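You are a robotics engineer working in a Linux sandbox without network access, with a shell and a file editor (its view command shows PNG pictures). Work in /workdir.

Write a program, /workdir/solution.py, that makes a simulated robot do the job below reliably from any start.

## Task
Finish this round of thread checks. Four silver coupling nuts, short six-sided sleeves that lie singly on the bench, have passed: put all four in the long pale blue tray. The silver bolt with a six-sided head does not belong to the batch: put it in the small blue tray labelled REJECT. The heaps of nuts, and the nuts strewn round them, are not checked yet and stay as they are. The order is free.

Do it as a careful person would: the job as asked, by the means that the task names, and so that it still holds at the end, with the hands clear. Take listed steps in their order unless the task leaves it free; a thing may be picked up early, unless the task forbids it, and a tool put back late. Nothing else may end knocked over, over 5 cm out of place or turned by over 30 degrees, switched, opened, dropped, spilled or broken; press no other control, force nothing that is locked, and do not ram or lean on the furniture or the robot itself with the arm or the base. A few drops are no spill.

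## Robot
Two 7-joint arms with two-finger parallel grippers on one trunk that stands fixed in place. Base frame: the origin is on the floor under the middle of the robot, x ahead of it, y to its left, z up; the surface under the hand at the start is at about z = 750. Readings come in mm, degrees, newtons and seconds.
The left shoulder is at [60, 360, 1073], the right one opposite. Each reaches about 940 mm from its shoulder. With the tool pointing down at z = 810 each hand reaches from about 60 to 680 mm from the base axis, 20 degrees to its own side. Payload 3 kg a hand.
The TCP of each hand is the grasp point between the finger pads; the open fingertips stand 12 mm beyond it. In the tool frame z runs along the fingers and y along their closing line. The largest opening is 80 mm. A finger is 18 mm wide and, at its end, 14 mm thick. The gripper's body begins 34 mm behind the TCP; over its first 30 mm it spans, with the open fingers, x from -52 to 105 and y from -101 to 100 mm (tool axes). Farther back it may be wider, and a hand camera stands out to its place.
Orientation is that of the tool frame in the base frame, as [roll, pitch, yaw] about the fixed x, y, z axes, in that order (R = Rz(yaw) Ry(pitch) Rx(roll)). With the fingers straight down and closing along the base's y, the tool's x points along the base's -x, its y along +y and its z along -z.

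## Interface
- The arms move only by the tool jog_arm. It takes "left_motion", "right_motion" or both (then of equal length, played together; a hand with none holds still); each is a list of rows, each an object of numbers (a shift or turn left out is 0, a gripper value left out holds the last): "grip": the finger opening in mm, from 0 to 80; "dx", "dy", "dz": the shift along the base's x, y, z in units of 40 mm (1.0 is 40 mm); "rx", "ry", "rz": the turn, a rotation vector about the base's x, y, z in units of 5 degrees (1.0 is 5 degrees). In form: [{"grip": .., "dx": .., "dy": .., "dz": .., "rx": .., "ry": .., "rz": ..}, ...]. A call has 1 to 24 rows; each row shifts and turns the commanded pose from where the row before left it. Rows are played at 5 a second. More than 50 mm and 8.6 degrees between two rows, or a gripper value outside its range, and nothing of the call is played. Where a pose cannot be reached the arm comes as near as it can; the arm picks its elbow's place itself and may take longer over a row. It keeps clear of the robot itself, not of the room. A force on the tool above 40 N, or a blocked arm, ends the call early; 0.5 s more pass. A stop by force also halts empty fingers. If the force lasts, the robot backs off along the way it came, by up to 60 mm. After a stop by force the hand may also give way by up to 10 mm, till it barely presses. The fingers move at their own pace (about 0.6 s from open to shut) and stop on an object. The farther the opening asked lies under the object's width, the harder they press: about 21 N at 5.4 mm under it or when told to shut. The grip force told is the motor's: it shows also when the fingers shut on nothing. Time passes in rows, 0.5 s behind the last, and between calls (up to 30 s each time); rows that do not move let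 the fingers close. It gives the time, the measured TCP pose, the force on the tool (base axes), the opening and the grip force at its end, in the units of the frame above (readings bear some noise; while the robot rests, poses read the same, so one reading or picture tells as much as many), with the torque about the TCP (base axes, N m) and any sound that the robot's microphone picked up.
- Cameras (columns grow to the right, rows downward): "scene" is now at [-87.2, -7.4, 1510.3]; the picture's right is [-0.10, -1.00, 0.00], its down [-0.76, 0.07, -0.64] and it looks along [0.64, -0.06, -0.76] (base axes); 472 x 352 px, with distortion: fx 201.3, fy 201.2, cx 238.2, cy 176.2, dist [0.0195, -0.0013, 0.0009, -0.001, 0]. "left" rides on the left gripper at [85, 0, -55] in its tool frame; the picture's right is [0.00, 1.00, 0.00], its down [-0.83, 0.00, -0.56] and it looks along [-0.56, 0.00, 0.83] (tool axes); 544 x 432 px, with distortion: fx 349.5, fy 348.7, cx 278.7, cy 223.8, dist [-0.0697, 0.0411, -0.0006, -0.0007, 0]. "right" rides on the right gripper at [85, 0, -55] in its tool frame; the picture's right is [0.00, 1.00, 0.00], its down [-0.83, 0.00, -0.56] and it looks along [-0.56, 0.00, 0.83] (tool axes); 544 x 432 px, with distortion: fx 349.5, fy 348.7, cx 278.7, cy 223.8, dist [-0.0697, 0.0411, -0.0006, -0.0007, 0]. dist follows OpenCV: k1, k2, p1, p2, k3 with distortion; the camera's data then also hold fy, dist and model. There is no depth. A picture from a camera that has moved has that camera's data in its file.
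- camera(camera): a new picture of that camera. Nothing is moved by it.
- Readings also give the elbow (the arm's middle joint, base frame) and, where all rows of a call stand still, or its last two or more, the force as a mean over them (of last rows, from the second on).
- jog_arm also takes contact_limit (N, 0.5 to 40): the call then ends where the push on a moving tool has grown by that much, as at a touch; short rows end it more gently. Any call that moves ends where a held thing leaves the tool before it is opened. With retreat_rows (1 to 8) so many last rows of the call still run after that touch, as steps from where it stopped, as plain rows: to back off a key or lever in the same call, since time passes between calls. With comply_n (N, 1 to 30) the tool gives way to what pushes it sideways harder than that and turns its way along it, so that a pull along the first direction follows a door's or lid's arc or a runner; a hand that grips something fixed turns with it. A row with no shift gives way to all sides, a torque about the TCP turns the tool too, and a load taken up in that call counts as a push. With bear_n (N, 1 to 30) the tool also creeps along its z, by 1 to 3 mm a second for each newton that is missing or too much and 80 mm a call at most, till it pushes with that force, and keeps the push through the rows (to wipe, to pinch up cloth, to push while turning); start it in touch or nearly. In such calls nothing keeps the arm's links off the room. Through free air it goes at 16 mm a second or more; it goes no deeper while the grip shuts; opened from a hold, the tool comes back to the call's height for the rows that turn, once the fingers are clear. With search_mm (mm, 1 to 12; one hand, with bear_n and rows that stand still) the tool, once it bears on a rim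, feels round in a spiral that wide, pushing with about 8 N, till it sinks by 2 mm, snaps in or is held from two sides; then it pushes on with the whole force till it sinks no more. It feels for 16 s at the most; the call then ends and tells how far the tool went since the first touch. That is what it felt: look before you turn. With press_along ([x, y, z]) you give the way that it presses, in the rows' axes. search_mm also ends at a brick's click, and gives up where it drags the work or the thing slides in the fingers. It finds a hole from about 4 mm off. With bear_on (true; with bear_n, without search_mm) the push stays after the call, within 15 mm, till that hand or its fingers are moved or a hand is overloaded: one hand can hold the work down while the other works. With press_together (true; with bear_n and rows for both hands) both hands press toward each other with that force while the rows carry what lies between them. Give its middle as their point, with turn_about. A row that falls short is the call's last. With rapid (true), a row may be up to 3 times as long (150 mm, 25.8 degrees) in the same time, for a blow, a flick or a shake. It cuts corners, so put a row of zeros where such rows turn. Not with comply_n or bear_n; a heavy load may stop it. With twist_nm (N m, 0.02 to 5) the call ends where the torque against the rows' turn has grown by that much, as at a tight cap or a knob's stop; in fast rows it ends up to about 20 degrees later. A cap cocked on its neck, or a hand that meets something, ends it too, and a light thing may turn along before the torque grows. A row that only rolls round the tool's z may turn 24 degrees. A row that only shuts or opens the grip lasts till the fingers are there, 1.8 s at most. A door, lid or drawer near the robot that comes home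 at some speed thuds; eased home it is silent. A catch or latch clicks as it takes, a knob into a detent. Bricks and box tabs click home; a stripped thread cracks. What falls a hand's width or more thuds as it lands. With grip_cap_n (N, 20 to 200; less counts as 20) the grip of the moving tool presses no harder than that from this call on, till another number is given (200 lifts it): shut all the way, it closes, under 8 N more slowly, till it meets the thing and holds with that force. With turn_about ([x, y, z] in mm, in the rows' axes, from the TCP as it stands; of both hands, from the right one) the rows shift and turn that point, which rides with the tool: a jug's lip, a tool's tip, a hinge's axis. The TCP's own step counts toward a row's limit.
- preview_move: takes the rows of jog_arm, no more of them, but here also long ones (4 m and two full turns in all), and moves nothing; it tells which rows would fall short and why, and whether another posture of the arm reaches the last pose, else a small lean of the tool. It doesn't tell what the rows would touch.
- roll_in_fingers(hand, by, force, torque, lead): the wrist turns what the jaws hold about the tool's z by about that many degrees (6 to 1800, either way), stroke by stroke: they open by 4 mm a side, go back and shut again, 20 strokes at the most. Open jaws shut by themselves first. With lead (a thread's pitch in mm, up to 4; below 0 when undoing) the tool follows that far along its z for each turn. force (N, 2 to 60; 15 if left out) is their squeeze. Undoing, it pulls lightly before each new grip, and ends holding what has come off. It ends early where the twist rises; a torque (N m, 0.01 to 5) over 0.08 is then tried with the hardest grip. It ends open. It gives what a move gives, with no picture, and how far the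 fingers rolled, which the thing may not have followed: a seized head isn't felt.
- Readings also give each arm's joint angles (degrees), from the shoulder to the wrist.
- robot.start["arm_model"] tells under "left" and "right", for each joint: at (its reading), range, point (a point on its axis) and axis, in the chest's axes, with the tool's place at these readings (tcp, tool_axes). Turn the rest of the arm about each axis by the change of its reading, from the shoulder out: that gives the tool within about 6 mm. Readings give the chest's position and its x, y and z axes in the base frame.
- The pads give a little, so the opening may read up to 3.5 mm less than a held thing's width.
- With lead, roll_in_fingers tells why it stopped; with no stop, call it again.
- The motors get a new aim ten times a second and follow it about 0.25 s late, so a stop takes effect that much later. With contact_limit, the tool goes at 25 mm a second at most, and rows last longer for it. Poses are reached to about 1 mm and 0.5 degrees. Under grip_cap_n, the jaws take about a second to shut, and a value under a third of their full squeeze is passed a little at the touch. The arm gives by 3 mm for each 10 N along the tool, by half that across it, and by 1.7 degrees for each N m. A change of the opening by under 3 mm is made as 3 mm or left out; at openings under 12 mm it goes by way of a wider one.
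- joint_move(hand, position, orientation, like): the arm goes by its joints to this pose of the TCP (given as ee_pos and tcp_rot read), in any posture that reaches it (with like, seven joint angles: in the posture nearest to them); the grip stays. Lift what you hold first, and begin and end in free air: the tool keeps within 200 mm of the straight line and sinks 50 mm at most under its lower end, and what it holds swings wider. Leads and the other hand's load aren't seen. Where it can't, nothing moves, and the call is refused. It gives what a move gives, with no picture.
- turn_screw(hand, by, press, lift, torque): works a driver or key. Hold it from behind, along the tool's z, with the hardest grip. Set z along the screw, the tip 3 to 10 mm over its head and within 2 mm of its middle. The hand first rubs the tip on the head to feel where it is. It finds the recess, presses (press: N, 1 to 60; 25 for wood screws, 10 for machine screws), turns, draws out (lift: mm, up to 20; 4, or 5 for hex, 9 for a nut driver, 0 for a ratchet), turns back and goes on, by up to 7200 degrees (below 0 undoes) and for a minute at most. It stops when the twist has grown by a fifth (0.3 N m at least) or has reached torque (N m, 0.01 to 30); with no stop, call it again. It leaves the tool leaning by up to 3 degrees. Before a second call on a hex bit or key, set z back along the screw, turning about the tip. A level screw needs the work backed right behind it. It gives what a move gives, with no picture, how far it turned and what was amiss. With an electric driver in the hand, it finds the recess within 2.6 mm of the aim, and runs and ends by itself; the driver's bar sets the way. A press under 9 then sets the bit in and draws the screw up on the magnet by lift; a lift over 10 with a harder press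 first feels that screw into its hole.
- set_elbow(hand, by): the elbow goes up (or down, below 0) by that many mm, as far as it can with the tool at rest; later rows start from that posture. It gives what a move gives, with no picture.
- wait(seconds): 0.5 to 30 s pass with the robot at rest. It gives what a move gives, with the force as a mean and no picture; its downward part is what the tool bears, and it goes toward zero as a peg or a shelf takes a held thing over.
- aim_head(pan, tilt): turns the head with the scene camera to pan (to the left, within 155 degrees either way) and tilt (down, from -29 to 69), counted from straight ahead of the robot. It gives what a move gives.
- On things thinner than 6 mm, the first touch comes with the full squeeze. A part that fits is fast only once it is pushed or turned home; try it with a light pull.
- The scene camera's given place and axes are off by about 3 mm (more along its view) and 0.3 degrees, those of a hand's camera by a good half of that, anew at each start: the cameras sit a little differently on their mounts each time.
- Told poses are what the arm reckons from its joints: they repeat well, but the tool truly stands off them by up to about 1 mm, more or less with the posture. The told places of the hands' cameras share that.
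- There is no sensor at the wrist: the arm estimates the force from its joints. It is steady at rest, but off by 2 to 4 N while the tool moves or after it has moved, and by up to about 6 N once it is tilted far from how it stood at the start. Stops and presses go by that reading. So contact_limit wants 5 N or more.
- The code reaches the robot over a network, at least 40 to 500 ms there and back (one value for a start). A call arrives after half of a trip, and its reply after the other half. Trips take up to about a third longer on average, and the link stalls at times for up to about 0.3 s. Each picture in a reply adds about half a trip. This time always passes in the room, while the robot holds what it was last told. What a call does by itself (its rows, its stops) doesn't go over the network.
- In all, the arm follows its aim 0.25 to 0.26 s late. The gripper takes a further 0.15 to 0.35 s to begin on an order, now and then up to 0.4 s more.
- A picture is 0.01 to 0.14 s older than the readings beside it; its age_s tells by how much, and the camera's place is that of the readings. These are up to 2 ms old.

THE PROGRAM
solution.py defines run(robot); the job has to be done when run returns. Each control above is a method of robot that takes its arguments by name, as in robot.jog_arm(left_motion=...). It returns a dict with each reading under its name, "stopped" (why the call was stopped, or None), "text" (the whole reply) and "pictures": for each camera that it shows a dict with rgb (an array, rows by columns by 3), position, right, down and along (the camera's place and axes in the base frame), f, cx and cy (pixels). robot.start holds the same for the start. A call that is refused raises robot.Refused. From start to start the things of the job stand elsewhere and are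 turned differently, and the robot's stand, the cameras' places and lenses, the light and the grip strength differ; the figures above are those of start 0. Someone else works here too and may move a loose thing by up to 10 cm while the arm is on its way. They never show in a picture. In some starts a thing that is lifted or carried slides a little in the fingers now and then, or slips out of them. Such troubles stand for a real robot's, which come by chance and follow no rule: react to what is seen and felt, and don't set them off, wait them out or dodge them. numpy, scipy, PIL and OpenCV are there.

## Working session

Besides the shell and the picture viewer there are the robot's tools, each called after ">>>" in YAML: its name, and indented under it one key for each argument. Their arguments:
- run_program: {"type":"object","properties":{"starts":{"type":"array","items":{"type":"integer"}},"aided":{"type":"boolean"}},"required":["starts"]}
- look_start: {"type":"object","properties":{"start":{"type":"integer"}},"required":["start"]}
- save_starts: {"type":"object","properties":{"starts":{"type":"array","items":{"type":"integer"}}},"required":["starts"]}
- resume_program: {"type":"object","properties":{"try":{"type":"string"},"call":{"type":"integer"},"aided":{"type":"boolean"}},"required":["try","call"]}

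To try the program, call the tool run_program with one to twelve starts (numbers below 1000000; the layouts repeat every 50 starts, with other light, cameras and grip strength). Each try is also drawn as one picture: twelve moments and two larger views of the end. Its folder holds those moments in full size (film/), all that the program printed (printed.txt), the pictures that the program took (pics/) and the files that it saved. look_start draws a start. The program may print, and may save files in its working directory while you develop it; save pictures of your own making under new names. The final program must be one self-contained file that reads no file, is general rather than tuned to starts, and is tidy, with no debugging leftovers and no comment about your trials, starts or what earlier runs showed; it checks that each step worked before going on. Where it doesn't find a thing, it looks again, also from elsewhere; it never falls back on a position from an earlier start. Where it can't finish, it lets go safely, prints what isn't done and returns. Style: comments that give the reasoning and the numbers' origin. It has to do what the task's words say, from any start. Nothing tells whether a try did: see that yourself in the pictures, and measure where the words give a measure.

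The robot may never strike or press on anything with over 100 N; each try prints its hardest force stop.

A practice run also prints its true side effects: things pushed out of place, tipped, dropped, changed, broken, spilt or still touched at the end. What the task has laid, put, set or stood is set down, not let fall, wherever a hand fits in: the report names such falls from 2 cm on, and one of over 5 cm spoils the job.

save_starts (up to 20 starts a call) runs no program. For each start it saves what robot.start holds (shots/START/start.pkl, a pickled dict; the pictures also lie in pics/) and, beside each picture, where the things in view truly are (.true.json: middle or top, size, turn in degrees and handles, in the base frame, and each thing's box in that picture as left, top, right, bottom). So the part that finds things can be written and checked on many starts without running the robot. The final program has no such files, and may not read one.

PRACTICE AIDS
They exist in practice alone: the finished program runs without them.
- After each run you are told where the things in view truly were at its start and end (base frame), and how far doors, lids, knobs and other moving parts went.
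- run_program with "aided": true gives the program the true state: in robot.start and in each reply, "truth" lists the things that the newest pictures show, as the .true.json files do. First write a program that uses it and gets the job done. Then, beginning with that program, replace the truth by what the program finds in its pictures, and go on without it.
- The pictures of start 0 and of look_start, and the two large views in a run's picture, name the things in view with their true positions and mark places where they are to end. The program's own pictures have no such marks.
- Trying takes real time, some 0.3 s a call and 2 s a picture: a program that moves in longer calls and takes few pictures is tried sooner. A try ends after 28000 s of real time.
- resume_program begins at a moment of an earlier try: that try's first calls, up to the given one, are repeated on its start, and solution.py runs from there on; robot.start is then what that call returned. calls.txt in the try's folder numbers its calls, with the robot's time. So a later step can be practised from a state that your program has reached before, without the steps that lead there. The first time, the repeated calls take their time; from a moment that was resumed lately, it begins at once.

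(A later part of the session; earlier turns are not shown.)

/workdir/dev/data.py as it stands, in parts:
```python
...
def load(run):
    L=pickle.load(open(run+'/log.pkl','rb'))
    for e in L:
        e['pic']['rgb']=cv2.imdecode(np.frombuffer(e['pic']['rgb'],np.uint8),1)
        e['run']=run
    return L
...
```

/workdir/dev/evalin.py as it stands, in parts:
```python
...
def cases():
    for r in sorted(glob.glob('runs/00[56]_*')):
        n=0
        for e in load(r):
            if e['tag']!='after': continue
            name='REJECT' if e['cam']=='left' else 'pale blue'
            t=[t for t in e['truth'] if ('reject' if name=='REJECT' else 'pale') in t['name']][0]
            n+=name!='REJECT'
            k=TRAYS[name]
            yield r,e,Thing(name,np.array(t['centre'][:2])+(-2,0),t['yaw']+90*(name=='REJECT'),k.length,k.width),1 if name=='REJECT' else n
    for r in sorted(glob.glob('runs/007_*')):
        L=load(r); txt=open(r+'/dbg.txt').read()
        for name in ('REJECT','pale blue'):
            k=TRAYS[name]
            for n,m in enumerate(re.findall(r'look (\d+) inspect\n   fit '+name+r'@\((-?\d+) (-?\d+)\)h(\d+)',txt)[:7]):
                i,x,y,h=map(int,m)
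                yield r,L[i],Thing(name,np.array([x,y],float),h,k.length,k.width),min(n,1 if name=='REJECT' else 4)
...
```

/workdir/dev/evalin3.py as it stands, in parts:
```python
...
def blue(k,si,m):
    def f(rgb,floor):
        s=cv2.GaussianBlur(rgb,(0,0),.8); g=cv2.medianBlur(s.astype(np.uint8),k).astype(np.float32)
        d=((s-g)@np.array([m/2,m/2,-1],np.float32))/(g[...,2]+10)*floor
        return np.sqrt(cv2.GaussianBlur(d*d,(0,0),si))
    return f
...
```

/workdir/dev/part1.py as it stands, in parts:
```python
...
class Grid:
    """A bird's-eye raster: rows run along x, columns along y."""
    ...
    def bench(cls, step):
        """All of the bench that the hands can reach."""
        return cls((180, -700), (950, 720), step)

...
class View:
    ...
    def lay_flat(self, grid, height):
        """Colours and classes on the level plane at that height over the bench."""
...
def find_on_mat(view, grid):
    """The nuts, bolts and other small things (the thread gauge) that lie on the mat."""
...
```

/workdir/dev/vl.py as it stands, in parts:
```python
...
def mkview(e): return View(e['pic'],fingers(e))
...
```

```bash
cd /workdir; ls runs/008_start55 runs/008_start55/film; cat runs/008_start55/dbg.txt | cut -c1-220 | head -230
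```

```text
runs/008_start55:
calls.txt
dbg.txt
film
film.png
log.pkl
pics
printed.txt
solution.py

runs/008_start55/film:
00_0s.png
01_24s.png
02_63s.png
03_87s.png
04_130s.png
05_168s.png
06_237s.png
07_295s.png
08_407s.png
09_505s.png
10_657s.png
11_704s.png
move 2.4 left (578 327 1000 0 -0) (320 480 1048 0 0) (320 480 1048 0 0) at (320 480 1048 0 0) w80.2 q(-12 -51 -13 162 -10 68 -16) lean 0
move 5.6 right (567 -153 1042 0 -0) (320 -480 1048 -0 0) (320 -480 1048 -0 0) at (320 -479 1048 0 0) w80.2 q(-5 -52 -18 162 -15 69 -11) lean 0
move 8.6 left (320 480 1048 0 0) (300 120 1048 0 0) (300 120 1048 0 0) at (300 120 1048 0 -0) w80.2 q(14 -42 28 155 20 66 28) lean 0
   look 0 survey
move 11.2 left (300 120 1048 0 -0) (300 390 1048 0 0) (300 390 1048 0 0) at (300 390 1049 -0 -0) w80.2 q(-3 -62 -4 168 -3 74 -4) lean 0
   look 1 survey
move 12.9 left (300 390 1049 -0 -0) (320 480 1048 0 0) (320 480 1048 0 0) at (320 480 1048 0 -0) w80.2 q(-10 -51 -14 162 -12 68 -14) lean 0
move 15.8 right (320 -479 1048 0 0) (300 -120 1048 -0 0) (300 -120 1048 -0 0) at (300 -120 1048 -0 -0) w80.2 q(22 -40 22 155 15 64 32) lean 0
   look 2 survey
move 18.6 right (300 -120 1048 -0 -0) (300 -390 1048 -0 0) (300 -390 1048 -0 0) at (301 -390 1048 0 -0) w80.2 q(2 -62 -8 168 -8 74 0) lean 0
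   look 3 survey
move 20.2 right (301 -390 1048 0 -0) (320 -480 1048 -0 0) (320 -480 1048 -0 0) at (320 -480 1048 0 -0) w80.2 q(-4 -52 -20 162 -16 70 -10) lean 0
survey parts@(604 -320)h8:359x279 pale blue@(364 -312)h90:241x108 REJECT@(616 468)h78:146x126 bolt@(365 181)h3:37x5 nut@(383 -50)h-41:21x7 nut@(401 62)h43:21x8 other@(419 401)h-0:93x12 nut@(500 120)h-76:22x10 nut@(521 0)
move 24.2 left (320 480 1048 0 0) at (320 480 1047 -0 -0) w80.2 q(-10 -51 -14 162 -12 68 -14) lean 0
move 25.1 right (320 -480 1048 -0 0) at (321 -480 1048 0 -0) w80.2 q(-4 -52 -20 162 -16 69 -10) lean 0
move 27.8 left (320 480 1047 -0 -0) (616 468 888 -12 0) (616 468 888 -12 0) at (616 468 888 -12 -0) w80.2 q(2 18 -13 123 7 40 -28) lean 0
   look 4 inspect
   fit REJECT@(616 470)h80:146x126
inspect REJECT@(616 470)h80:146x126
move 32.0 left (616 468 888 -12 -0) (365 181 838 -87 0) (365 181 838 -87 0) at (365 180 838 -88 -0) w50.2 q(22 -4 8 165 1 18 -57) lean 0
   look 5 find_again
find_again bolt@(365 181)h3:37x5 -> bolt@(364 180)h-1:35x6 2.5 (364 180 750 -91 0)
move 33.4 left (364 180 838 -91 0) at (365 180 838 -91 0) w50.2 q(23 -4 8 164 2 19 -62) lean 0
move 34.3 left (364 180 810 -91 0) at (364 181 811 -91 0) w50.2 q(22 3 8 164 -2 13 -60) lean 0
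lower (364 180 750 -91 0) height 1.3 w50.2 F(-1 -1 -0)
grip 0 -> 33.1
move 42.5 left (364 181 804 -91 0) at (364 180 804 -91 -0) w33.1 q(22 4 8 164 -3 12 -58) lean 0
move 45.8 left (364 180 804 -91 0) (616 470 804 -10 0) (616 470 804 -10 0) at (616 471 804 -10 0) w33.1 q(2 28 -13 123 12 30 -29) lean 0
   look 6 place
   fit REJECT@(616 470)h80:146x126
lower (616 470 754 -10 0) height 2.5 w33.1 F(0 -2 -1)
grip 42 -> 41.8
move 54.5 left (617 470 838 -10 -0) at (616 471 838 -10 -0) w41.8 q(3 24 -14 123 10 34 -28) lean 0
move 56.1 left (616 470 888 -10 0) at (616 471 888 -10 -0) w79.8 q(4 18 -15 123 8 40 -26) lean 0
   look 7 inspect
   fit REJECT@(616 470)h80:146x126
inspect REJECT@(616 470)h80:146x126 bolt@(617 472)h78:34x4
move 59.8 left (616 471 888 -10 -0) (320 480 1048 0 0) (320 480 1048 0 0) at (321 479 1048 -0 0) w79.8 q(-6 -52 -17 162 -14 69 -12) lean 0
move 60.7 right (320 -480 1048 -0 0) at (320 -480 1048 -0 -0) w80.2 q(-4 -52 -19 162 -17 70 -10) lean 0
move 62.9 right (320 -480 1048 -0 -0) (364 -312 888 0 0) (364 -312 888 0 0) at (363 -311 887 0 -0) w80.2 q(14 -21 -6 170 -4 34 12) lean 3
   look 8 inspect
   fit pale blue@(364 -312)h90:241x108
inspect pale blue@(364 -312)h90:241x108
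FAKE part moved (-92 16)
move 67.8 right (363 -311 887 0 -0) (409 137 838 46 0) (409 137 838 46 0) at (409 137 838 46 0) w35.7 q(44 29 12 114 -9 38 14) lean 0
   look 9 find_again
move 69.0 left (320 480 1048 0 0) at (320 480 1048 0 -0) w79.8 q(-7 -52 -17 162 -14 69 -12) lean 0
move 69.9 right (409 137 838 46 0) at (409 137 838 46 0) w35.7 q(44 28 12 115 -9 37 14) lean 0
move 74.6 right (409 137 838 46 0) (320 -480 1048 -0 0) (320 -480 1048 -0 0) at (320 -481 1047 0 -0) w80.2 q(-3 -52 -20 162 -17 69 -10) lean 0
move 77.5 left (320 480 1048 0 -0) (300 120 1048 0 0) (300 120 1048 0 0) at (300 119 1048 -0 -0) w79.8 q(19 -41 24 155 17 65 30) lean 0
   look 10 survey
move 80.2 left (300 119 1048 -0 -0) (300 390 1048 0 0) (300 390 1048 0 0) at (300 390 1048 -0 -0) w79.8 q(0 -62 -7 168 -6 74 -1) lean 0
   look 11 survey
move 81.8 left (300 390 1048 -0 -0) (320 480 1048 0 0) (320 480 1048 0 0) at (320 480 1048 -0 -0) w79.8 q(-6 -52 -18 162 -14 69 -12) lean 0
move 84.8 right (320 -481 1047 0 -0) (300 -120 1048 -0 0) (300 -120 1048 -0 0) at (300 -120 1048 -0 -0) w80.2 q(23 -40 20 155 14 64 33) lean 0
   look 12 survey
move 87.4 right (300 -120 1048 -0 -0) (300 -390 1048 -0 0) (300 -390 1048 -0 0) at (300 -389 1049 0 -0) w80.2 q(4 -62 -10 168 -9 74 2) lean 0
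   look 13 survey
move 89.0 right (300 -389 1049 0 -0) (320 -480 1048 -0 0) (320 -480 1048 -0 0) at (320 -481 1049 0 -0) w80.2 q(-2 -53 -21 162 -18 70 -9) lean 0
survey parts@(604 -320)h8:359x279 pale blue@(364 -312)h90:241x108 REJECT@(616 468)h80:146x126 nut@(383 -49)h-38:21x8 nut@(401 62)h42:21x8 other@(419 401)h-0:93x12 nut@(500 121)h-78:22x10 nut@(522 0)h1:20x6 tall 1032
move 93.1 left (320 480 1048 0 0) at (321 480 1048 0 -0) w79.8 q(-6 -52 -17 162 -15 69 -11) lean 0
move 94.1 right (320 -480 1048 -0 0) at (320 -479 1048 0 -0) w80.2 q(-2 -53 -20 162 -18 70 -9) lean 0
move 96.8 left (321 480 1048 0 -0) (616 468 888 -10 0) (616 468 888 -10 0) at (616 467 888 -10 0) w79.8 q(7 18 -18 124 9 40 -27) lean 0
   look 14 inspect
   fit REJECT@(616 470)h80:146x126
inspect REJECT@(616 470)h80:146x126 bolt@(618 471)h79:35x4
move 100.4 left (616 467 888 -10 0) (320 480 1048 0 0) (320 480 1048 0 0) at (320 481 1047 0 0) w79.8 q(-5 -52 -18 162 -16 69 -11) lean 0
move 101.3 right (320 -480 1048 -0 0) at (320 -481 1048 -0 -0) w80.2 q(-2 -53 -21 162 -17 70 -9) lean 0
move 103.5 right (320 -481 1048 -0 -0) (364 -312 888 0 0) (364 -312 888 0 0) at (364 -312 887 0 -0) w80.2 q(15 -22 -8 170 -6 34 13) lean 3
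   look 15 inspect
   fit pale blue@(362 -313)h90:241x108
inspect pale blue@(362 -313)h90:241x108
move 108.3 right (364 -312 887 0 -0) (495 121 838 12 0) (500 121 838 12 0) at (501 121 838 12 0) w36.5 q(41 34 7 104 -6 42 39) lean 0
   look 16 find_again
find_again nut@(500 121)h-78:22x10 -> nut@(502 122)h-78:20x8 0.6 (502 122 750 12 0)
move 109.8 right (502 122 838 12 0) at (502 122 838 12 0) w36.5 q(42 35 6 103 -6 42 39) lean 0
move 110.7 right (502 122 810 12 0) at (502 122 811 12 -0) w36.5 q(42 38 6 102 -6 40 40) lean 0
lower (502 122 750 12 0) height 2.0 w36.5 F(1 -0 1)
grip 0 -> 19.8
move 118.4 right (503 122 799 12 -0) at (503 122 799 12 -0) w19.8 q(42 39 6 102 -6 39 40) lean 0
FAKE drop at (386 -43 799 7 -0)
  !! move the right arm stopped: the thing has left the tool (fake) 123.5 right (406 122 799 12 -0) (348 -339 799 0 0) (350 -339 799 0 0) at (386 -42 800 7 -0) w0.0 q(38 16 6 145 -4 19 40) lean 6
move 124.5 left (320 480 1048 0 0) at (320 480 1048 -0 -0) w79.8 q(-5 -52 -19 162 -15 69 -11) lean 0
move 125.8 right (386 -42 838 7 -0) at (386 -43 838 7 -0) w0.0 q(37 9 7 146 -2 25 39) lean 0
move 129.5 right (386 -43 838 7 -0) (320 -480 1048 -0 0) (320 -480 1048 -0 0) at (320 -480 1048 1 0) w80.2 q(1 -54 -24 162 -20 71 -7) lean 0
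move 132.4 left (320 480 1048 -0 -0) (300 120 1048 0 0) (300 120 1048 0 0) at (300 120 1049 -0 -0) w79.8 q(21 -40 22 155 16 64 31) lean 0
   look 17 survey
move 135.0 left (300 120 1049 -0 -0) (300 390 1048 0 0) (300 390 1048 0 0) at (300 391 1048 0 -0) w79.8 q(1 -62 -8 168 -7 74 -0) lean 0
   look 18 survey
move 137.1 left (300 391 1048 0 -0) (430 300 1048 0 0) (430 300 1048 0 0) at (432 299 1048 0 -0) w79.8 q(10 -29 -1 149 -1 60 10) lean 0
   look 19 survey
move 139.5 left (432 299 1048 0 -0) (430 60 1048 0 0) (430 60 1048 0 0) at (429 60 1048 -0 0) w79.8 q(20 -12 18 133 4 58 36) lean 0
   look 20 survey
move 143.9 left (429 60 1048 -0 0) (320 480 1048 0 0) (320 480 1048 0 0) at (321 480 1049 -0 -0) w79.8 q(-4 -52 -19 162 -16 70 -10) lean 0
move 146.9 right (320 -480 1048 1 0) (300 -120 1048 -0 0) (300 -120 1048 -0 0) at (300 -121 1048 -0 0) w80.2 q(27 -39 17 155 11 63 35) lean 0
   look 21 survey
move 149.5 right (300 -121 1048 -0 0) (300 -390 1048 -0 0) (300 -390 1048 -0 0) at (300 -390 1048 -0 -0) w80.2 q(7 -62 -13 167 -12 75 4) lean 0
   look 22 survey
move 151.6 right (300 -390 1048 -0 -0) (430 -300 1048 -0 0) (430 -300 1048 -0 0) at (431 -300 1049 0 -0) w80.2 q(16 -30 -7 150 -4 60 13) lean 0
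   look 23 survey
move 154.1 right (431 -300 1049 0 -0) (430 -60 1048 -0 0) (430 -60 1048 -0 0) at (429 -59 1048 0 -0) w80.2 q(27 -12 12 133 3 58 37) lean 0
   look 24 survey
move 157.7 right (429 -59 1048 0 -0) (320 -480 1048 -0 0) (320 -480 1048 -0 0) at (320 -481 1047 0 -0) w80.2 q(1 -54 -24 162 -20 71 -7) lean 0
survey parts@(604 -320)h8:359x279 pale blue@(364 -312)h90:241x108 REJECT@(616 468)h80:146x126 nut@(383 -50)h-38:21x7 nut@(401 62)h41:21x6 nut@(434 20)h12:21x6 other@(419 401)h-0:92x12 nut@(521 1)h-0:20x7 tall 1002
move 164.6 left (320 480 1048 0 0) at (320 480 1048 -0 -0) w79.8 q(-4 -52 -19 162 -16 69 -10) lean 0
move 165.5 right (320 -480 1048 -0 0) at (321 -480 1048 0 0) w80.2 q(2 -54 -24 162 -21 70 -6) lean 0
move 168.3 left (320 480 1048 -0 -0) (616 468 888 -10 0) (616 468 888 -10 0) at (615 469 887 -10 -0) w79.8 q(10 18 -21 124 10 40 -27) lean 0
   look 25 inspect
   fit REJECT@(616 470)h80:146x126
inspect REJECT@(616 470)h80:146x126 bolt@(617 471)h78:35x4
move 172.1 left (615 469 887 -10 -0) (320 480 1048 0 0) (320 480 1048 0 0) at (319 480 1048 0 1) w79.8 q(-3 -53 -20 162 -17 69 -10) lean 0
move 173.0 right (320 -480 1048 -0 0) at (321 -480 1048 0 -0) w80.2 q(2 -54 -25 162 -21 71 -6) lean 0
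move 175.2 right (321 -480 1048 0 -0) (364 -312 888 0 0) (364 -312 888 0 0) at (362 -313 888 0 -0) w80.2 q(20 -22 -13 170 -9 35 16) lean 3
   look 26 inspect
   fit pale blue@(362 -313)h90:241x108
inspect pale blue@(362 -313)h90:241x108
move 179.1 right (362 -313 888 0 -0) (383 -50 838 52 0) (383 -50 838 52 0) at (383 -49 838 52 0) w35.7 q(44 8 -0 148 0 24 -8) lean 0
   look 27 find_again
find_again nut@(383 -50)h-38:21x7 -> nut@(380 -49)h-41:21x9 0.8 (380 -49 750 49 0)
move 180.5 right (380 -49 838 49 0) at (380 -50 839 48 -0) w35.7 q(44 8 -0 148 1 24 -5) lean 0
move 181.4 right (380 -49 810 49 0) at (379 -48 809 49 -0) w35.7 q(45 13 -0 147 -0 20 -5) lean 0
lower (380 -49 750 49 0) height 1.5 w35.7 F(0 1 1)
grip 0 -> 19.8
move 189.5 right (380 -49 799 49 0) at (380 -49 799 49 0) w19.8 q(46 15 -2 147 1 18 -6) lean 0
move 192.5 right (380 -48 799 49 0) (348 -339 799 0 0) (350 -339 799 0 0) at (349 -339 800 -0 -0) w19.8 q(26 -1 -22 171 -1 17 5) lean 6
   look 28 place
   fit pale blue@(362 -308)h90:241x108
lower (348 -339 754 0 0) height 2.7 w19.8 F(-1 1 2)
grip 29 -> 28.9
move 201.4 right (354 -339 838 0 -1) at (353 -340 838 0 -0) w28.9 q(27 -11 -26 170 -12 27 12) lean 7
move 203.1 right (353 -340 838 0 -0) (362 -313 888 0 0) (362 -313 888 0 0) at (362 -312 888 -0 -0) w80.2 q(28 -23 -23 170 -15 35 20) lean 3
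   look 29 inspect
   fit pale blue@(364 -313)h90:241x108
inspect pale blue@(364 -313)h90:241x108 nut@(345 -338)h-89:20x4
move 208.4 right (362 -312 888 -0 -0) (502 1 838 90 0) (521 1 838 90 0) at (522 1 838 90 -0) w35.3 q(47 26 -9 119 7 36 -57) lean 0
   look 30 find_again
find_again nut@(521 1)h-0:20x7 -> nut@(520 2)h1:20x9 2.3 (520 2 750 91 0)
move 209.9 right (520 2 838 91 0) at (520 2 838 91 0) w35.3 q(47 25 -9 120 6 35 -57) lean 0
move 210.8 right (520 2 810 91 0) at (521 3 810 91 0) w35.3 q(46 29 -8 119 7 32 -57) lean 0
lower (520 2 750 91 0) height 2.0 w35.3 F(0 0 1)
grip 0 -> 19.8
move 218.8 right (520 3 809 91 0) at (520 2 809 91 -0) w19.8 q(47 29 -8 119 8 33 -58) lean 0
FAKE drop at (377 -242 808 26 -0)
  !! move the right arm stopped: the thing has left the tool (fake) 225.0 right (377 3 809 91 0) (377 -339 809 0 0) (377 -339 809 0 0) at (377 -242 808 26 0) w0.0 q(47 2 -26 167 2 11 -6) lean 0
move 225.9 left (320 480 1048 0 0) at (321 480 1048 0 -0) w79.8 q(-3 -52 -20 162 -16 70 -10) lean 0
move 227.2 right (377 -242 838 26 0) at (377 -241 838 26 0) w0.0 q(50 -6 -32 167 -10 19 2) lean 0
move 230.0 right (377 -241 838 26 0) (320 -480 1048 -0 0) (320 -480 1048 -0 0) at (320 -481 1048 0 0) w79.8 q(10 -58 -32 161 -27 74 -0) lean 0
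move 232.9 left (321 480 1048 0 -0) (300 120 1048 0 0) (300 120 1048 0 0) at (299 120 1048 0 -0) w79.8 q(23 -40 20 155 14 64 33) lean 0
   look 31 survey
move 235.6 left (299 120 1048 0 -0) (300 390 1048 0 0) (300 390 1048 0 0) at (300 390 1048 -0 -0) w79.8 q(4 -62 -10 168 -9 74 2) lean 0
   look 32 survey
move 237.2 left (300 390 1048 -0 -0) (320 480 1048 0 0) (320 480 1048 0 0) at (320 481 1048 -0 0) w79.8 q(-2 -53 -21 162 -18 70 -9) lean 0
move 240.1 right (320 -481 1048 0 0) (300 -120 1048 -0 0) (300 -120 1048 -0 0) at (300 -119 1048 -0 -0) w79.8 q(38 -37 7 155 4 62 42) lean 0
   look 33 survey
move 242.8 right (300 -119 1048 -0 -0) (300 -390 1048 -0 0) (300 -390 1048 -0 0) at (300 -390 1048 -0 -0) w79.8 q(16 -65 -21 167 -19 77 11) lean 0
   look 34 survey
move 244.4 right (300 -390 1048 -0 -0) (320 -480 1048 -0 0) (320 -480 1048 -0 0) at (320 -480 1048 0 0) w79.8 q(11 -58 -32 161 -28 74 1) lean 0
survey parts@(604 -320)h8:359x279 pale blue@(364 -312)h90:241x108 REJECT@(616 468)h80:146x126 nut@(401 62)h42:22x8 other@(419 401)h0:93x12 nut@(434 19)h11:21x7 tall 1038
move 249.5 left (320 480 1048 0 0) at (320 480 1049 -0 0) w79.8 q(-2 -53 -21 162 -18 70 -9) lean 0
move 250.3 right (320 -480 1048 -0 0) at (320 -480 1048 -0 0) w79.8 q(11 -58 -32 161 -28 74 1) lean 0
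move 253.1 left (320 480 1049 -0 0) (616 468 888 -10 0) (616 468 888 -10 0) at (616 468 888 -10 -0) w79.8 q(12 19 -23 123 11 40 -28) lean 0
   look 35 inspect
   fit REJECT@(616 470)h80:146x126
inspect REJECT@(616 470)h80:146x126 bolt@(617 472)h79:35x4
move 256.6 left (616 468 888 -10 -0) (320 480 1048 0 0) (320 480 1048 0 0) at (320 479 1047 -0 0) w79.8 q(-2 -53 -21 162 -18 70 -8) lean 0
move 257.5 right (320 -480 1048 -0 0) at (320 -480 1048 -0 -0) w79.8 q(11 -58 -32 161 -28 74 1) lean 0
move 259.6 right (320 -480 1048 -0 -0) (364 -312 888 0 0) (364 -312 888 0 0) at (364 -313 888 -0 -1) w79.8 q(32 -23 -28 170 -19 36 22) lean 3
   look 36 inspect
   fit pale blue@(364 -312)h90:241x108
inspect pale blue@(364 -312)h90:241x108 nut@(345 -338)h-90:19x5 nut@(377 -241)h-65:20x5
move 264.3 right (364 -313 888 -0 -1) (434 19 838 101 0) (434 19 838 101 0) at (434 19 838 102 0) w35.7 q(60 19 -14 131 10 31 -63) lean 0
   look 37 find_again
find_again nut@(434 19)h11:21x7 -> nut@(432 20)h11:21x9 2.5 (432 20 750 101 0)
move 265.6 right (432 20 838 101 0) at (433 20 839 101 0) w35.7 q(61 19 -14 131 9 30 -62) lean 0
move 266.5 right (432 20 810 101 0) at (431 20 809 101 -0) w35.7 q(60 23 -13 131 11 27 -63) lean 0
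lower (432 20 750 101 0) height 2.2 w35.7 F(0 -0 1)
grip 0 -> 19.8
move 274.5 right (433 20 809 101 -0) at (432 20 808 101 -0) w19.8 q(60 23 -13 131 11 27 -63) lean 0
FAKE drop at (377 -195 809 41 -0)
  !! move the right arm stopped: the thing has left the tool (fake) 279.9 right (377 20 809 101 -0) (377 -338 809 0 0) (377 -338 809 0 0) at (377 -194 810 41 -0) w0.0 q(62 4 -32 163 9 13 -20) lean 0
move 281.1 left (320 480 1048 0 0) at (320 481 1048 -0 -0) w79.8 q(-2 -52 -22 162 -18 70 -9) lean 0
move 282.1 right (377 -194 838 41 -0) at (377 -195 838 41 0) w0.0 q(61 -4 -36 164 -7 19 -8) lean 0
move 285.2 right (377 -195 838 41 0) (320 -480 1048 -0 0) (320 -480 1048 -0 0) at (319 -479 1048 0 0) w80.2 q(14 -60 -35 161 -30 76 3) lean 0
move 288.2 left (320 481 1048 -0 -0) (300 120 1048 0 0) (300 120 1048 0 0) at (299 120 1049 0 -0) w79.8 q(25 -39 19 155 13 64 34) lean 0
   look 38 survey
move 290.9 left (299 120 1049 0 -0) (300 390 1048 0 0) (300 390 1048 0 0) at (300 390 1047 0 0) w79.8 q(5 -63 -11 168 -10 74 3) lean 0
   look 39 survey
move 292.5 left (300 390 1047 0 0) (320 480 1048 0 0) (320 480 1048 0 0) at (320 480 1049 -0 -0) w79.8 q(-0 -53 -22 162 -19 71 -8) lean 0
move 295.4 right (319 -479 1048 0 0) (300 -120 1048 -0 0) (300 -120 1048 -0 0) at (299 -119 1048 -0 -0) w80.2 q(43 -37 2 155 1 62 44) lean 0
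   look 40 survey
move 298.3 right (299 -119 1048 -0 -0) (300 -390 1048 -0 0) (300 -390 1048 -0 0) at (300 -390 1048 0 0) w80.2 q(19 -66 -24 167 -22 78 14) lean 0
   look 41 survey
move 299.9 right (300 -390 1048 0 0) (320 -480 1048 -0 0) (320 -480 1048 -0 0) at (320 -480 1048 -0 -0) w80.2 q(15 -60 -35 161 -31 76 4) lean 0
survey parts@(602 -320)h8:359x279 pale blue@(364 -312)h90:241x108 REJECT@(616 468)h80:146x126 nut@(401 62)h43:21x8 other@(419 401)h-0:93x12 nut@(395 -172)h-57:22x10 nut@(626 139)h-90:16x3 tall 1026
move 303.8 left (320 480 1048 0 0) at (320 480 1048 -0 0) w79.8 q(-0 -54 -22 162 -19 70 -8) lean 0
move 304.7 right (320 -480 1048 -0 0) at (320 -480 1048 0 0) w80.2 q(15 -60 -35 161 -31 76 3) lean 0
move 307.4 left (320 480 1048 -0 0) (616 468 888 -10 0) (616 468 888 -10 0) at (616 468 887 -10 -0) w79.8 q(14 19 -26 123 12 40 -29) lean 0
   look 42 inspect
   fit REJECT@(616 470)h80:146x126
inspect REJECT@(616 470)h80:146x126 bolt@(618 472)h79:34x4
move 311.2 left (616 468 887 -10 -0) (320 480 1048 0 0) (320 480 1048 0 0) at (320 480 1048 0 0) w79.8 q(0 -54 -23 162 -20 70 -7) lean 0
move 312.1 right (320 -480 1048 -0 0) at (320 -480 1048 0 0) w80.2 q(15 -60 -35 161 -31 76 3) lean 0
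move 314.2 right (320 -480 1048 0 0) (364 -312 888 0 0) (364 -312 888 0 0) at (364 -312 888 -0 -1) w80.2 q(37 -24 -34 169 -23 37 25) lean 3
   look 43 inspect
   fit pale blue@(362 -312)h90:241x108
inspect pale blue@(362 -312)h90:241x108 nut@(345 -338)h-87:19x4 nut@(377 -241)h-65:20x5
FAKE part moved (14 17)
move 320.3 right (364 -312 888 -0 -1) (415 79 838 141 0) (415 79 838 141 0) at (415 78 838 141 0) w35.7 q(68 24 -16 124 12 35 -98) lean 0
   look 44 find_again
move 322.1 right (415 78 838 141 0) (399 62 838 124 0) (399 62 838 124 0) at (399 62 839 123 0) w35.7 q(74 21 -21 129 14 31 -82) lean 0
   look 45 find_again
find_again nut@(415 79)h51:21x8 -> nut@(399 62)h34:21x8 3.1 (399 62 750 124 0)
move 323.4 right (399 62 838 124 0) at (399 62 838 124 -0) w35.7 q(73 21 -21 129 14 32 -83) lean 0
move 324.4 right (399 62 810 124 0) at (398 62 810 124 0) w35.7 q(72 25 -19 128 16 28 -84) lean 0
lower (399 62 750 124 0) height 1.1 w35.7 F(-0 -1 0)
grip 0 -> 19.8
move 332.1 right (399 62 799 124 -0) at (399 62 798 124 -0) w19.8 q(71 27 -18 128 18 28 -85) lean 0
FAKE drop at (362 -188 800 35 -0)
  !! move the right arm stopped: the thing has left the tool (fake) 338.2 right (399 62 799 124 -0) (348 -286 799 0 0) (348 -286 799 0 0) at (362 -188 800 35 -0) w0.0 q(84 8 -47 164 27 12 -24) lean 5
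move 339.2 left (320 480 1048 0 0) at (320 480 1048 0 -0) w79.8 q(1 -53 -23 162 -20 71 -7) lean 0
move 340.5 right (362 -188 838 35 -0) at (362 -189 839 35 -0) w0.0 q(86 -8 -63 165 -22 21 10) lean 0
move 343.6 right (362 -189 839 35 -0) (320 -480 1048 -0 0) (320 -480 1048 -0 0) at (320 -481 1047 -0 -0) w80.2 q(25 -67 -43 160 -39 83 12) lean 0
move 346.4 left (320 480 1048 0 -0) (300 120 1048 0 0) (300 120 1048 0 0) at (300 120 1049 -0 -0) w79.8 q(28 -39 16 155 11 64 36) lean 0
   look 46 survey
move 349.2 left (300 120 1049 -0 -0) (300 390 1048 0 0) (300 390 1048 0 0) at (300 390 1047 -0 -0) w79.8 q(7 -63 -14 168 -12 75 4) lean 0
   look 47 survey
move 351.2 left (300 390 1047 -0 -0) (430 300 1048 0 0) (430 300 1048 0 0) at (431 299 1048 -0 0) w79.8 q(17 -30 -7 150 -4 60 13) lean 0
   look 48 survey
move 353.6 left (431 299 1048 -0 0) (430 60 1048 0 0) (430 60 1048 0 0) at (429 60 1048 0 0) w79.8 q(27 -12 12 133 3 58 37) lean 0
   look 49 survey
```

```bash
cd /workdir; cat runs/008_start55/dbg.txt | cut -c1-240 | tail -n +231 | grep -v "look" | awk 'NR%1==0' | grep -E "survey|inspect|FAKE|find_again|!!|grip|right .* q" | cut -c1-210 | awk '!/^move/ || NR%6==0' | head -90
```

```text
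survey parts@(604 -320)h8:359x279 pale blue@(364 -312)h90:241x108 REJECT@(616 468)h80:146x126 nut@(333 -117)h85:21x6 other@(419 401)h-0:92x12 tall 1002
inspect REJECT@(616 470)h80:146x126 bolt@(617 472)h78:34x4
inspect pale blue@(364 -312)h90:241x108 nut@(345 -338)h90:19x5 nut@(377 -241)h-64:20x5
move 391.4 right (364 -312 888 -0 -0) (333 -117 838 -5 0) (333 -117 838 -5 0) at (333 -117 838 -5 0) w35.7 q(90 -3 -50 162 -8 19 52) lean 0
find_again nut@(333 -117)h85:21x6 -> nut@(332 -117)h86:21x9 1.0 (332 -117 750 -4 0)
grip 0 -> 19.8
move 404.1 right (332 -117 799 -5 0) (377 -338 799 0 0) (377 -338 799 0 0) at (376 -338 798 0 -0) w19.8 q(61 4 -52 169 17 9 -8) lean 0
grip 29 -> 28.9
inspect pale blue@(364 -312)h90:241x108 nut@(345 -338)h-90:19x5 nut@(377 -241)h-66:20x5 nut@(378 -336)h90:19x5
move 429.4 right (320 -480 1048 0 0) (300 -120 1048 -0 0) (300 -120 1048 -0 0) at (300 -120 1049 0 -0) w79.8 q(54 -38 -8 155 -6 62 50) lean 0
survey parts@(604 -320)h8:359x279 pale blue@(364 -312)h90:241x108 REJECT@(616 468)h80:146x126 other@(419 401)h-0:93x12 tall 1014
inspect REJECT@(616 470)h78:146x126 bolt@(617 472)h79:35x4
move 447.9 right (320 -480 1048 -0 0) at (320 -480 1047 0 0) w79.8 q(24 -66 -42 160 -38 82 10) lean 0
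inspect pale blue@(364 -312)h90:241x108 nut@(345 -338)h-90:19x5 nut@(377 -242)h-66:20x5 nut@(378 -336)h89:20x5
move 475.7 right (300 -389 1048 0 0) (430 -300 1048 -0 0) (430 -300 1048 -0 0) at (430 -300 1048 -0 -0) w79.8 q(48 -37 -36 149 -23 64 28) lean 0
survey parts@(604 -320)h8:359x279 pale blue@(364 -312)h90:241x108 REJECT@(616 468)h80:146x126 other@(419 401)h-0:91x12 tall 1014
inspect REJECT@(616 470)h80:146x126 bolt@(617 471)h78:35x4
move 500.5 right (320 -480 1048 -0 0) at (320 -480 1048 -0 -0) w79.8 q(26 -68 -43 159 -39 83 12) lean 0
inspect pale blue@(364 -312)h90:241x108 nut@(345 -338)h-90:19x5 nut@(377 -241)h-65:20x5 nut@(379 -336)h-89:19x6
move 534.4 right (300 -390 1047 0 -0) (430 -300 1048 -0 0) (430 -300 1048 -0 0) at (431 -300 1049 0 -0) w79.8 q(51 -38 -38 149 -25 65 30) lean 0
survey parts@(604 -320)h8:359x279 pale blue@(364 -312)h90:241x108 REJECT@(616 468)h80:146x126 other@(420 400)h-0:91x12 nut@(626 140)h90:18x3 tall 984
move 552.1 right (320 -480 1048 -0 0) at (320 -479 1049 0 -0) w79.8 q(20 -63 -38 160 -35 79 8) lean 0
inspect REJECT@(616 470)h80:146x126 bolt@(617 472)h78:35x4
inspect pale blue@(362 -313)h90:241x108 nut@(345 -338)h-87:20x4 nut@(377 -241)h-66:20x5 nut@(379 -336)h89:19x5
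move 576.1 right (497 140 838 -0 15) (320 -480 1048 -0 0) (320 -480 1048 -0 0) at (320 -479 1047 0 0) w79.8 q(28 -69 -44 159 -41 84 13) lean 0
move 611.3 right (380 -100 1048 60 0) (380 -330 1048 60 0) (380 -330 1048 60 0) at (380 -327 1048 60 -0) w79.8 q(54 -56 -43 155 -36 75 -23) lean 0
survey parts@(604 -320)h8:359x279 pale blue@(364 -312)h90:241x108 REJECT@(616 468)h80:146x126 other@(420 401)h-0:91x12 tall 996
inspect REJECT@(616 470)h80:146x126 bolt@(617 472)h79:35x4
move 631.5 right (320 -480 1048 0 -0) (364 -312 888 0 0) (364 -312 888 0 0) at (363 -313 887 -0 0) w79.8 q(47 -28 -47 169 -34 39 33) lean 3
inspect pale blue@(364 -312)h90:241x108 nut@(345 -337)h-89:20x5 nut@(377 -241)h-65:20x5 nut@(379 -336)h90:19x5
move 664.7 right (431 -301 1048 -0 -0) (430 -60 1048 -0 0) (430 -60 1048 -0 0) at (429 -59 1048 0 -0) w79.8 q(61 -12 -21 133 -5 59 43) lean 0
survey parts@(604 -320)h8:359x279 pale blue@(364 -312)h90:241x108 REJECT@(616 468)h80:146x126 other@(420 400)h-0:91x12 nut@(626 139)h-90:18x3 tall 984
inspect REJECT@(616 470)h80:146x126 bolt@(617 471)h79:35x4
inspect pale blue@(364 -312)h90:241x108 nut@(345 -337)h-90:20x5 nut@(377 -241)h-65:20x5 nut@(379 -336)h-88:19x5
```

View /workdir/runs/008_start55/film.png

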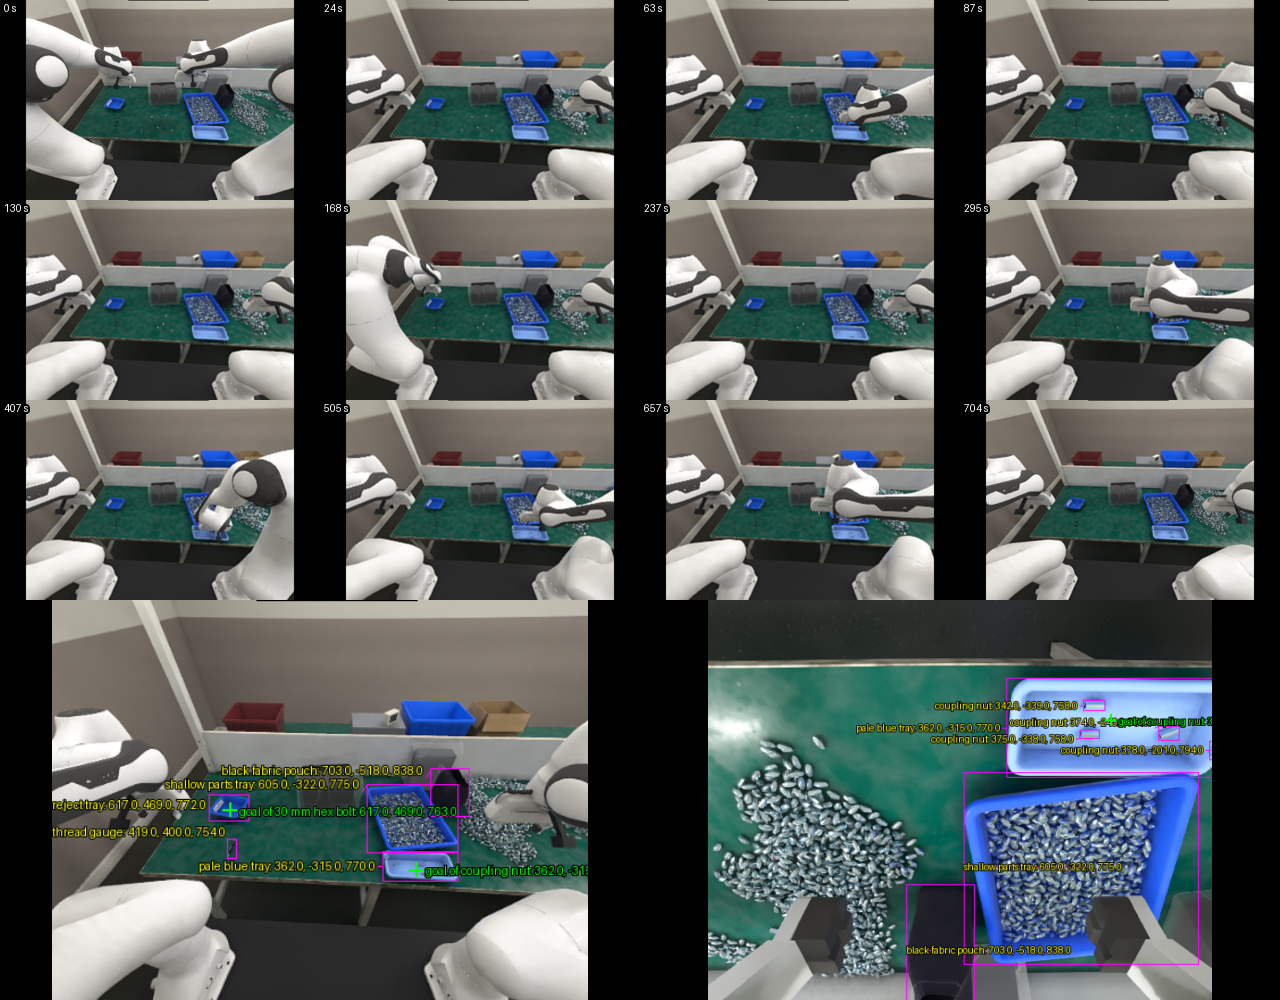

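```bash
cd /workdir; cat dev/vl.py; grep -n "look.*inspect" runs/008_start55/dbg.txt | tail -8; python dev/vl.py runs/008_start55 43 41; cat dev/evalv.py | head -60; cat dev/data.py
```

```text
import sys; sys.path.insert(0,'dev')
from data import *
from final import *
def fingers(e):
    c=e['cam']; st=e['state']; R=Rotation.from_euler('xyz',st[c+'_tcp_rot'],degrees=True); w=st[c+'_width']/2
    return [R.apply([(x,s*y,z) for x in (-12,12) for y,z in ((w-4,14),(w+18,14),(w-4,-30),(w+32,-30))])+st[c+'_ee_pos'] for s in (1,-1)]
def mkview(e): return View(e['pic'],fingers(e))
if __name__=='__main__':
    L=load(sys.argv[1]); idx=[int(a) for a in sys.argv[2:]]
    cv2.imwrite('dev/p.png',mont([label(L[i]['pic']['rgb'][:,:,::-1],f"{i} {L[i]['tag']}") for i in idx],min(3,len(idx))))
321:   look 73 inspect
327:   look 74 inspect
362:   look 87 inspect
368:   look 88 inspect
405:   look 102 inspect
411:   look 103 inspect
446:   look 116 inspect
452:   look 117 inspect
import sys,itertools,time,importlib; sys.path.insert(0,'dev')
from data import *
from part1 import *
def fingers(e):
    c=e['cam']; st=e['state']; R=Rotation.from_euler('xyz',st[c+'_tcp_rot'],degrees=True); w=st[c+'_width']/2
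    out=[]
    for s in (1,-1):
        P=[(x,s*y,z) for x in (-12,12) for y,z in ((w-4,14),(w+18,14),(w-4,-30),(w+32,-30))]
        out.append(R.apply(P)+st[c+'_ee_pos'])
    return out
def mkview(e): return View(e['pic'],fingers(e))
BASE={'nut':[(380,-50,140),(520,0,0),(400,60,40),(500,120,100)],'bolt':[(363,179,0)]}
def layout(L):
    for e in L:
        for t in e['truth']:
            if t['name']=='pale blue tray': return np.round((np.array(t['centre'][:2])-(362,-315))/50)*50
def true_parts(off): return [(k,np.array(p[:2])+off,p[2]) for k in BASE for p in BASE[k]]
if __name__=='__main__':
    groups=[load(r) for r in sorted(glob.glob('runs/005_*')+glob.glob('runs/006_*'))]
    sh=list(shots()); groups+=[sh[i:i+2] for i in range(0,60,2)]
    stat={}; bad=[]
    for L in groups:
        off=layout(L); TP=true_parts(off)
        for i,e in enumerate(L):
            if e['tag'] not in('survey','hover','start','final'): continue
            v=mkview(e); c=e['cam']; p=e['state'][c+'_ee_pos']
            g=Grid.around(p,170,.7) if e['tag']=='hover' else Grid.bench(1.)
            F=find_on_mat(v,g); got=set()
            for f in F:
                if f.kind=='other':
                    if distance(f.centre,off+(419,400))>30: bad.append(('rod',e,f))
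                    else: stat.setdefault((e['tag'],'gauge'),[]).append([f.length,f.width,0,0,0])
                    continue
                if f.centre[1]<off[1]-315-180: continue
                j=min(range(5),key=lambda j:distance(TP[j][1],f.centre)); k,c0,h=TP[j]
                if distance(c0,f.centre)>14 or e['tag']=='final': bad.append(('FP',e,f)); continue
                got.add(j)
                if k!=f.kind: bad.append(('class',e,f))
                d=Thing('',c0,h,0,0).own(f.centre)
                tag=e['tag'] if e['tag']!='hover' else ('hover' if distance(p,c0)<10 else 'aside')
                stat.setdefault((tag,k),[]).append([f.length,f.width,d[0],d[1],fold(f.heading-h)])
            for j,(k,c0,h) in enumerate(TP):
                uv=project(e['pic'],[*c0,755])
                listed=any(distance(t['centre'],c0)<3 for t in e['truth'])
                if j not in got and e['tag']!='final' and (listed or e['tag']!='hover') and 25<uv[0]<520 and 25<uv[1]<290 and (np.array([*c0,755])-e['pic']['position'])@e['pic']['along']>0:
                    bad.append(('miss',e,Thing(k,c0,h,0,0)))
    np.set_printoptions(suppress=True,precision=1,linewidth=150)
    for k in sorted(stat):
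        a=np.array(stat[k]); print(k,len(a),'min',a.min(0),'med',np.median(a,0),'max',a.max(0))
    import collections; print(collections.Counter((b[0],b[1]['tag']) for b in bad))
    ims=[]
    for why,e,f in bad[:48]:
        im=patch(e['pic'],f.centre,757.5,45,.6)[:,:,::-1].copy()
        cv2.putText(im,f"{why} {f.kind} {e['tag'][:4]}",(2,12),0,.42,(0,255,255),1); cv2.putText(im,f"{e['run'][-9:]} {f.length:.0f}x{f.width:.0f}",(2,145),0,.42,(0,255,255),1); ims.append(im)
    if ims: cv2.imwrite('dev/p.png',mont(ims,10))
import pickle,cv2,numpy as np,glob
def load(run):
    L=pickle.load(open(run+'/log.pkl','rb'))
    for e in L:
        e['pic']['rgb']=cv2.imdecode(np.frombuffer(e['pic']['rgb'],np.uint8),1)
        e['run']=run
    return L
def mont(ims,cols):
    ims=list(ims)
    while len(ims)%cols: ims.append(np.zeros_like(ims[0]))
    return np.vstack([np.hstack(ims[i:i+cols]) for i in range(0,len(ims),cols)])
def label(im,t):
    im=np.ascontiguousarray(im); cv2.putText(im,str(t),(5,18),0,.55,(0,255,255),2); return im
def allruns(pat=('runs/005_*','runs/006_*')):
    for p in pat:
        for r in sorted(glob.glob(p)):
            yield from load(r)
def project(pic,P):
    d=np.asarray(P,float)-pic['position']
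    z=d@pic['along']; x=d@pic['right']/z; y=d@pic['down']/z
    k1,k2,p1,p2,k3=pic['dist']; r2=x*x+y*y; s=1+r2*(k1+r2*(k2+r2*k3))
    return np.stack([pic['f']*(x*s+2*p1*x*y+p2*(r2+2*x*x))+pic['cx'],pic['fy']*(y*s+p1*(r2+2*y*y)+2*p2*x*y)+pic['cy']],-1)
def patch(pic,c,z,half,step,yaw=0,img=None):
    a=np.arange(-half,half,step); U,V=np.meshgrid(a,a,indexing='ij')
    cs,sn=np.cos(np.radians(yaw)),np.sin(np.radians(yaw))
    P=np.stack([c[0]+U*cs-V*sn,c[1]+U*sn+V*cs,0*U+z],-1)
    m=project(pic,P).astype(np.float32)
    return cv2.remap(pic['rgb'] if img is None else img,m[...,0],m[...,1],cv2.INTER_LINEAR)
import json
def shots():
    for s in range(30):
        st=pickle.load(open(f'shots/{s}/start.pkl','rb'))
        for c in ('left','right'):
            T=json.load(open(f'shots/{s}/pics/000_{c}.true.json'))['things']
            yield dict(tag='start',cam=c,pic=st['pictures'][c],truth=T,run=f'shot{s}',state={k:v for k,v in st.items() if k.startswith(c)})
```

View /workdir/dev/p.png

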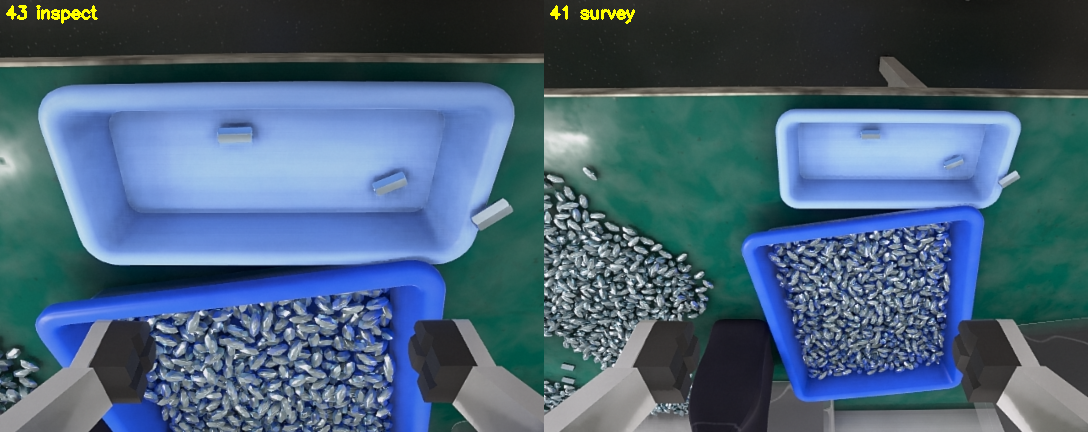

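```bash
cd /workdir; time python dev/evalv.py
```

```text
('aside', 'nut') 57 min [ 15.8   3.1  -9.5  -5.2 -78. ] med [21.4 11.3 -0.2  0.2 -1.4] max [31.4 13.4  5.5 10.7  2.8]
('final', 'gauge') 18 min [91. 12.  0.  0.  0.] med [92. 12.  0.  0.  0.] max [94. 12.  0.  0.  0.]
('hover', 'bolt') 18 min [36.5  4.7 -2.9 -2.6  1.3] med [37.2  4.9  1.1 -0.2  2. ] max [37.9  5.2  3.5  2.5  2.3]
('hover', 'nut') 72 min [20.3  5.8 -4.  -3.7 -6. ] med [21.1  6.5 -0.6 -0.   0. ] max [22.1 10.1  4.8  3.6  4.5]
('start', 'bolt') 1 min [36.   5.3  0.5 -0.  -0.2] med [36.   5.3  0.5 -0.  -0.2] max [36.   5.3  0.5 -0.  -0.2]
('start', 'gauge') 4 min [91. 12.  0.  0.  0.] med [91. 12.  0.  0.  0.] max [92. 12.  0.  0.  0.]
('start', 'nut') 67 min [20.   5.8 -4.5 -6.2 -6.7] med [21.2  6.8 -0.3  0.2  0.4] max [22.9 10.6  3.5  5.3  6.3]
('survey', 'bolt') 45 min [35.1  4.6 -4.4 -5.2 -3.5] med [37.1  5.8  1.  -0.2  1.6] max [39.   7.   4.5  4.   7.9]
('survey', 'gauge') 34 min [91. 12.  0.  0.  0.] med [92. 12.  0.  0.  0.] max [94. 12.  0.  0.  0.]
('survey', 'nut') 192 min [ 20.1   5.5  -5.6  -5.3 -12.2] med [21.7  8.7 -0.1  0.1  0.3] max [26.1 11.9  4.4  7.4 13. ]
Counter({('miss', 'hover'): 12, ('class', 'hover'): 4, ('FP', 'start'): 1})
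real	0m33.114s
user	0m31.889s
sys	0m3.492s
```

```bash
cd /workdir; cat > dev/strewn.py <<'EOF'
import sys; sys.path.insert(0,'dev')
from vl import *
import re,collections
out=collections.Counter()
for r in sorted(glob.glob('runs/007_*')+glob.glob('runs/008_start5[235]')):
    L=load(r)
    m=re.search(r'pale blue@\((\S+) (\S+)\)',open(r+'/dbg.txt').read())
    off=np.round((np.array([float(m[1]),float(m[2])])-(362,-315))/50)*50
    for e in [e for e in L if e['tag']=='survey' and e['cam']=='right'][:8]:
        for t in find_on_mat(mkview(e),Grid.bench(1.)):
            p=t.centre-off
            if p[1]<-380: out[(t.kind,int(round(p[0],-1)),int(round(p[1],-1)))]+=1
    print(r,off)
for k,v in sorted(out.items()): print(k,v)
L=load('runs/008_start55')
g=Grid((180,-1000),(950,-100),1.0)
ims=[mkview(e).lay_flat(g,5)[0].astype(np.uint8)[:,:,::-1] for e in L if e['tag']=='survey' and e['cam']=='right']
im=ims[1].copy()
for y in range(-1000,-100,100): cv2.line(im,(y+1000,0),(y+1000,15),(0,255,255),1); cv2.putText(im,str(y),(y+1000,30),0,.45,(0,255,255),1)
for x in range(200,950,100): cv2.putText(im,str(x),(0,x-180),0,.45,(0,255,255),1)
cv2.imwrite('dev/p.png',im)
EOF
python dev/strewn.py; python - <<'EOF'
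import json
T=json.load(open('/workdir/shots/0/pics/000_scene.true.json'))
for t in T['things']: print({k:v for k,v in t.items() if k!='box'})
EOF
```

```text
runs/007_start0 [ -0. -50.]
runs/007_start1 [-50.  50.]
runs/007_start12 [50. -0.]
runs/007_start20 [-50.  50.]
runs/007_start23 [50. 50.]
runs/007_start7 [50.  0.]
runs/007_start8 [-50. -50.]
runs/007_start9 [-0. -0.]
runs/008_start52 [-50.  -0.]
runs/008_start53 [-0.  0.]
runs/008_start55 [0. 0.]
('nut', 380, -660) 4
('nut', 390, -660) 9
('nut', 540, -560) 4
('nut', 550, -560) 2
{'name': 'coupling nut', 'centre': [520.0, -50.0, 754.0], 'size': [10.0, 9.0, 20.0], 'yaw': -90.0, 'tilt': 90, 'foot_top_z': [750.0, 759.0]}
{'name': 'pale blue tray', 'centre': [362.0, -365.0, 770.0], 'size': [241.0, 108.0, 40.0], 'yaw': -90.0, 'tilt': 0, 'foot_top_z': [750.0, 790.0]}
{'name': 'coupling nut', 'centre': [500.0, 70.0, 754.0], 'size': [10.0, 9.0, 20.0], 'yaw': 10.0, 'tilt': 90, 'foot_top_z': [750.0, 759.0]}
{'name': 'reject tray', 'centre': [670.0, 371.0, 772.0], 'size': [126.0, 146.0, 45.0], 'yaw': 82.0, 'tilt': 0, 'foot_top_z': [750.0, 795.0]}
{'name': 'shallow parts tray', 'centre': [605.0, -372.0, 775.0], 'size': [359.0, 279.0, 50.0], 'yaw': 9.0, 'tilt': 0, 'foot_top_z': [750.0, 800.0]}
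{'name': 'thread gauge', 'centre': [418.0, 350.0, 754.0], 'size': [10.0, 9.0, 89.0], 'yaw': -90.0, 'tilt': 90, 'foot_top_z': [750.0, 759.0]}
{'name': 'wide clear plastic bag', 'centre': [750.0, -20.0, 835.0], 'corners': [[872.0, -144.0, 837.0], [835.0, 136.0, 865.0], [629.0, 103.0, 808.0], [664.0, -177.0, 865.0]], 'top_z': 958.0}
{'name': 'wide black foam block', 'centre': [750.0, -20.0, 819.0], 'size': [235.0, 160.0, 135.0], 'yaw': -82.0, 'tilt': 0, 'foot_top_z': [752.0, 887.0]}
{'name': 'black fabric pouch', 'centre': [703.0, -568.0, 838.0], 'corners': [[769.0, -607.0, 872.0], [768.0, -529.0, 811.0], [640.0, -527.0, 872.0], [641.0, -608.0, 841.0]], 'top_z': 934.0}
```

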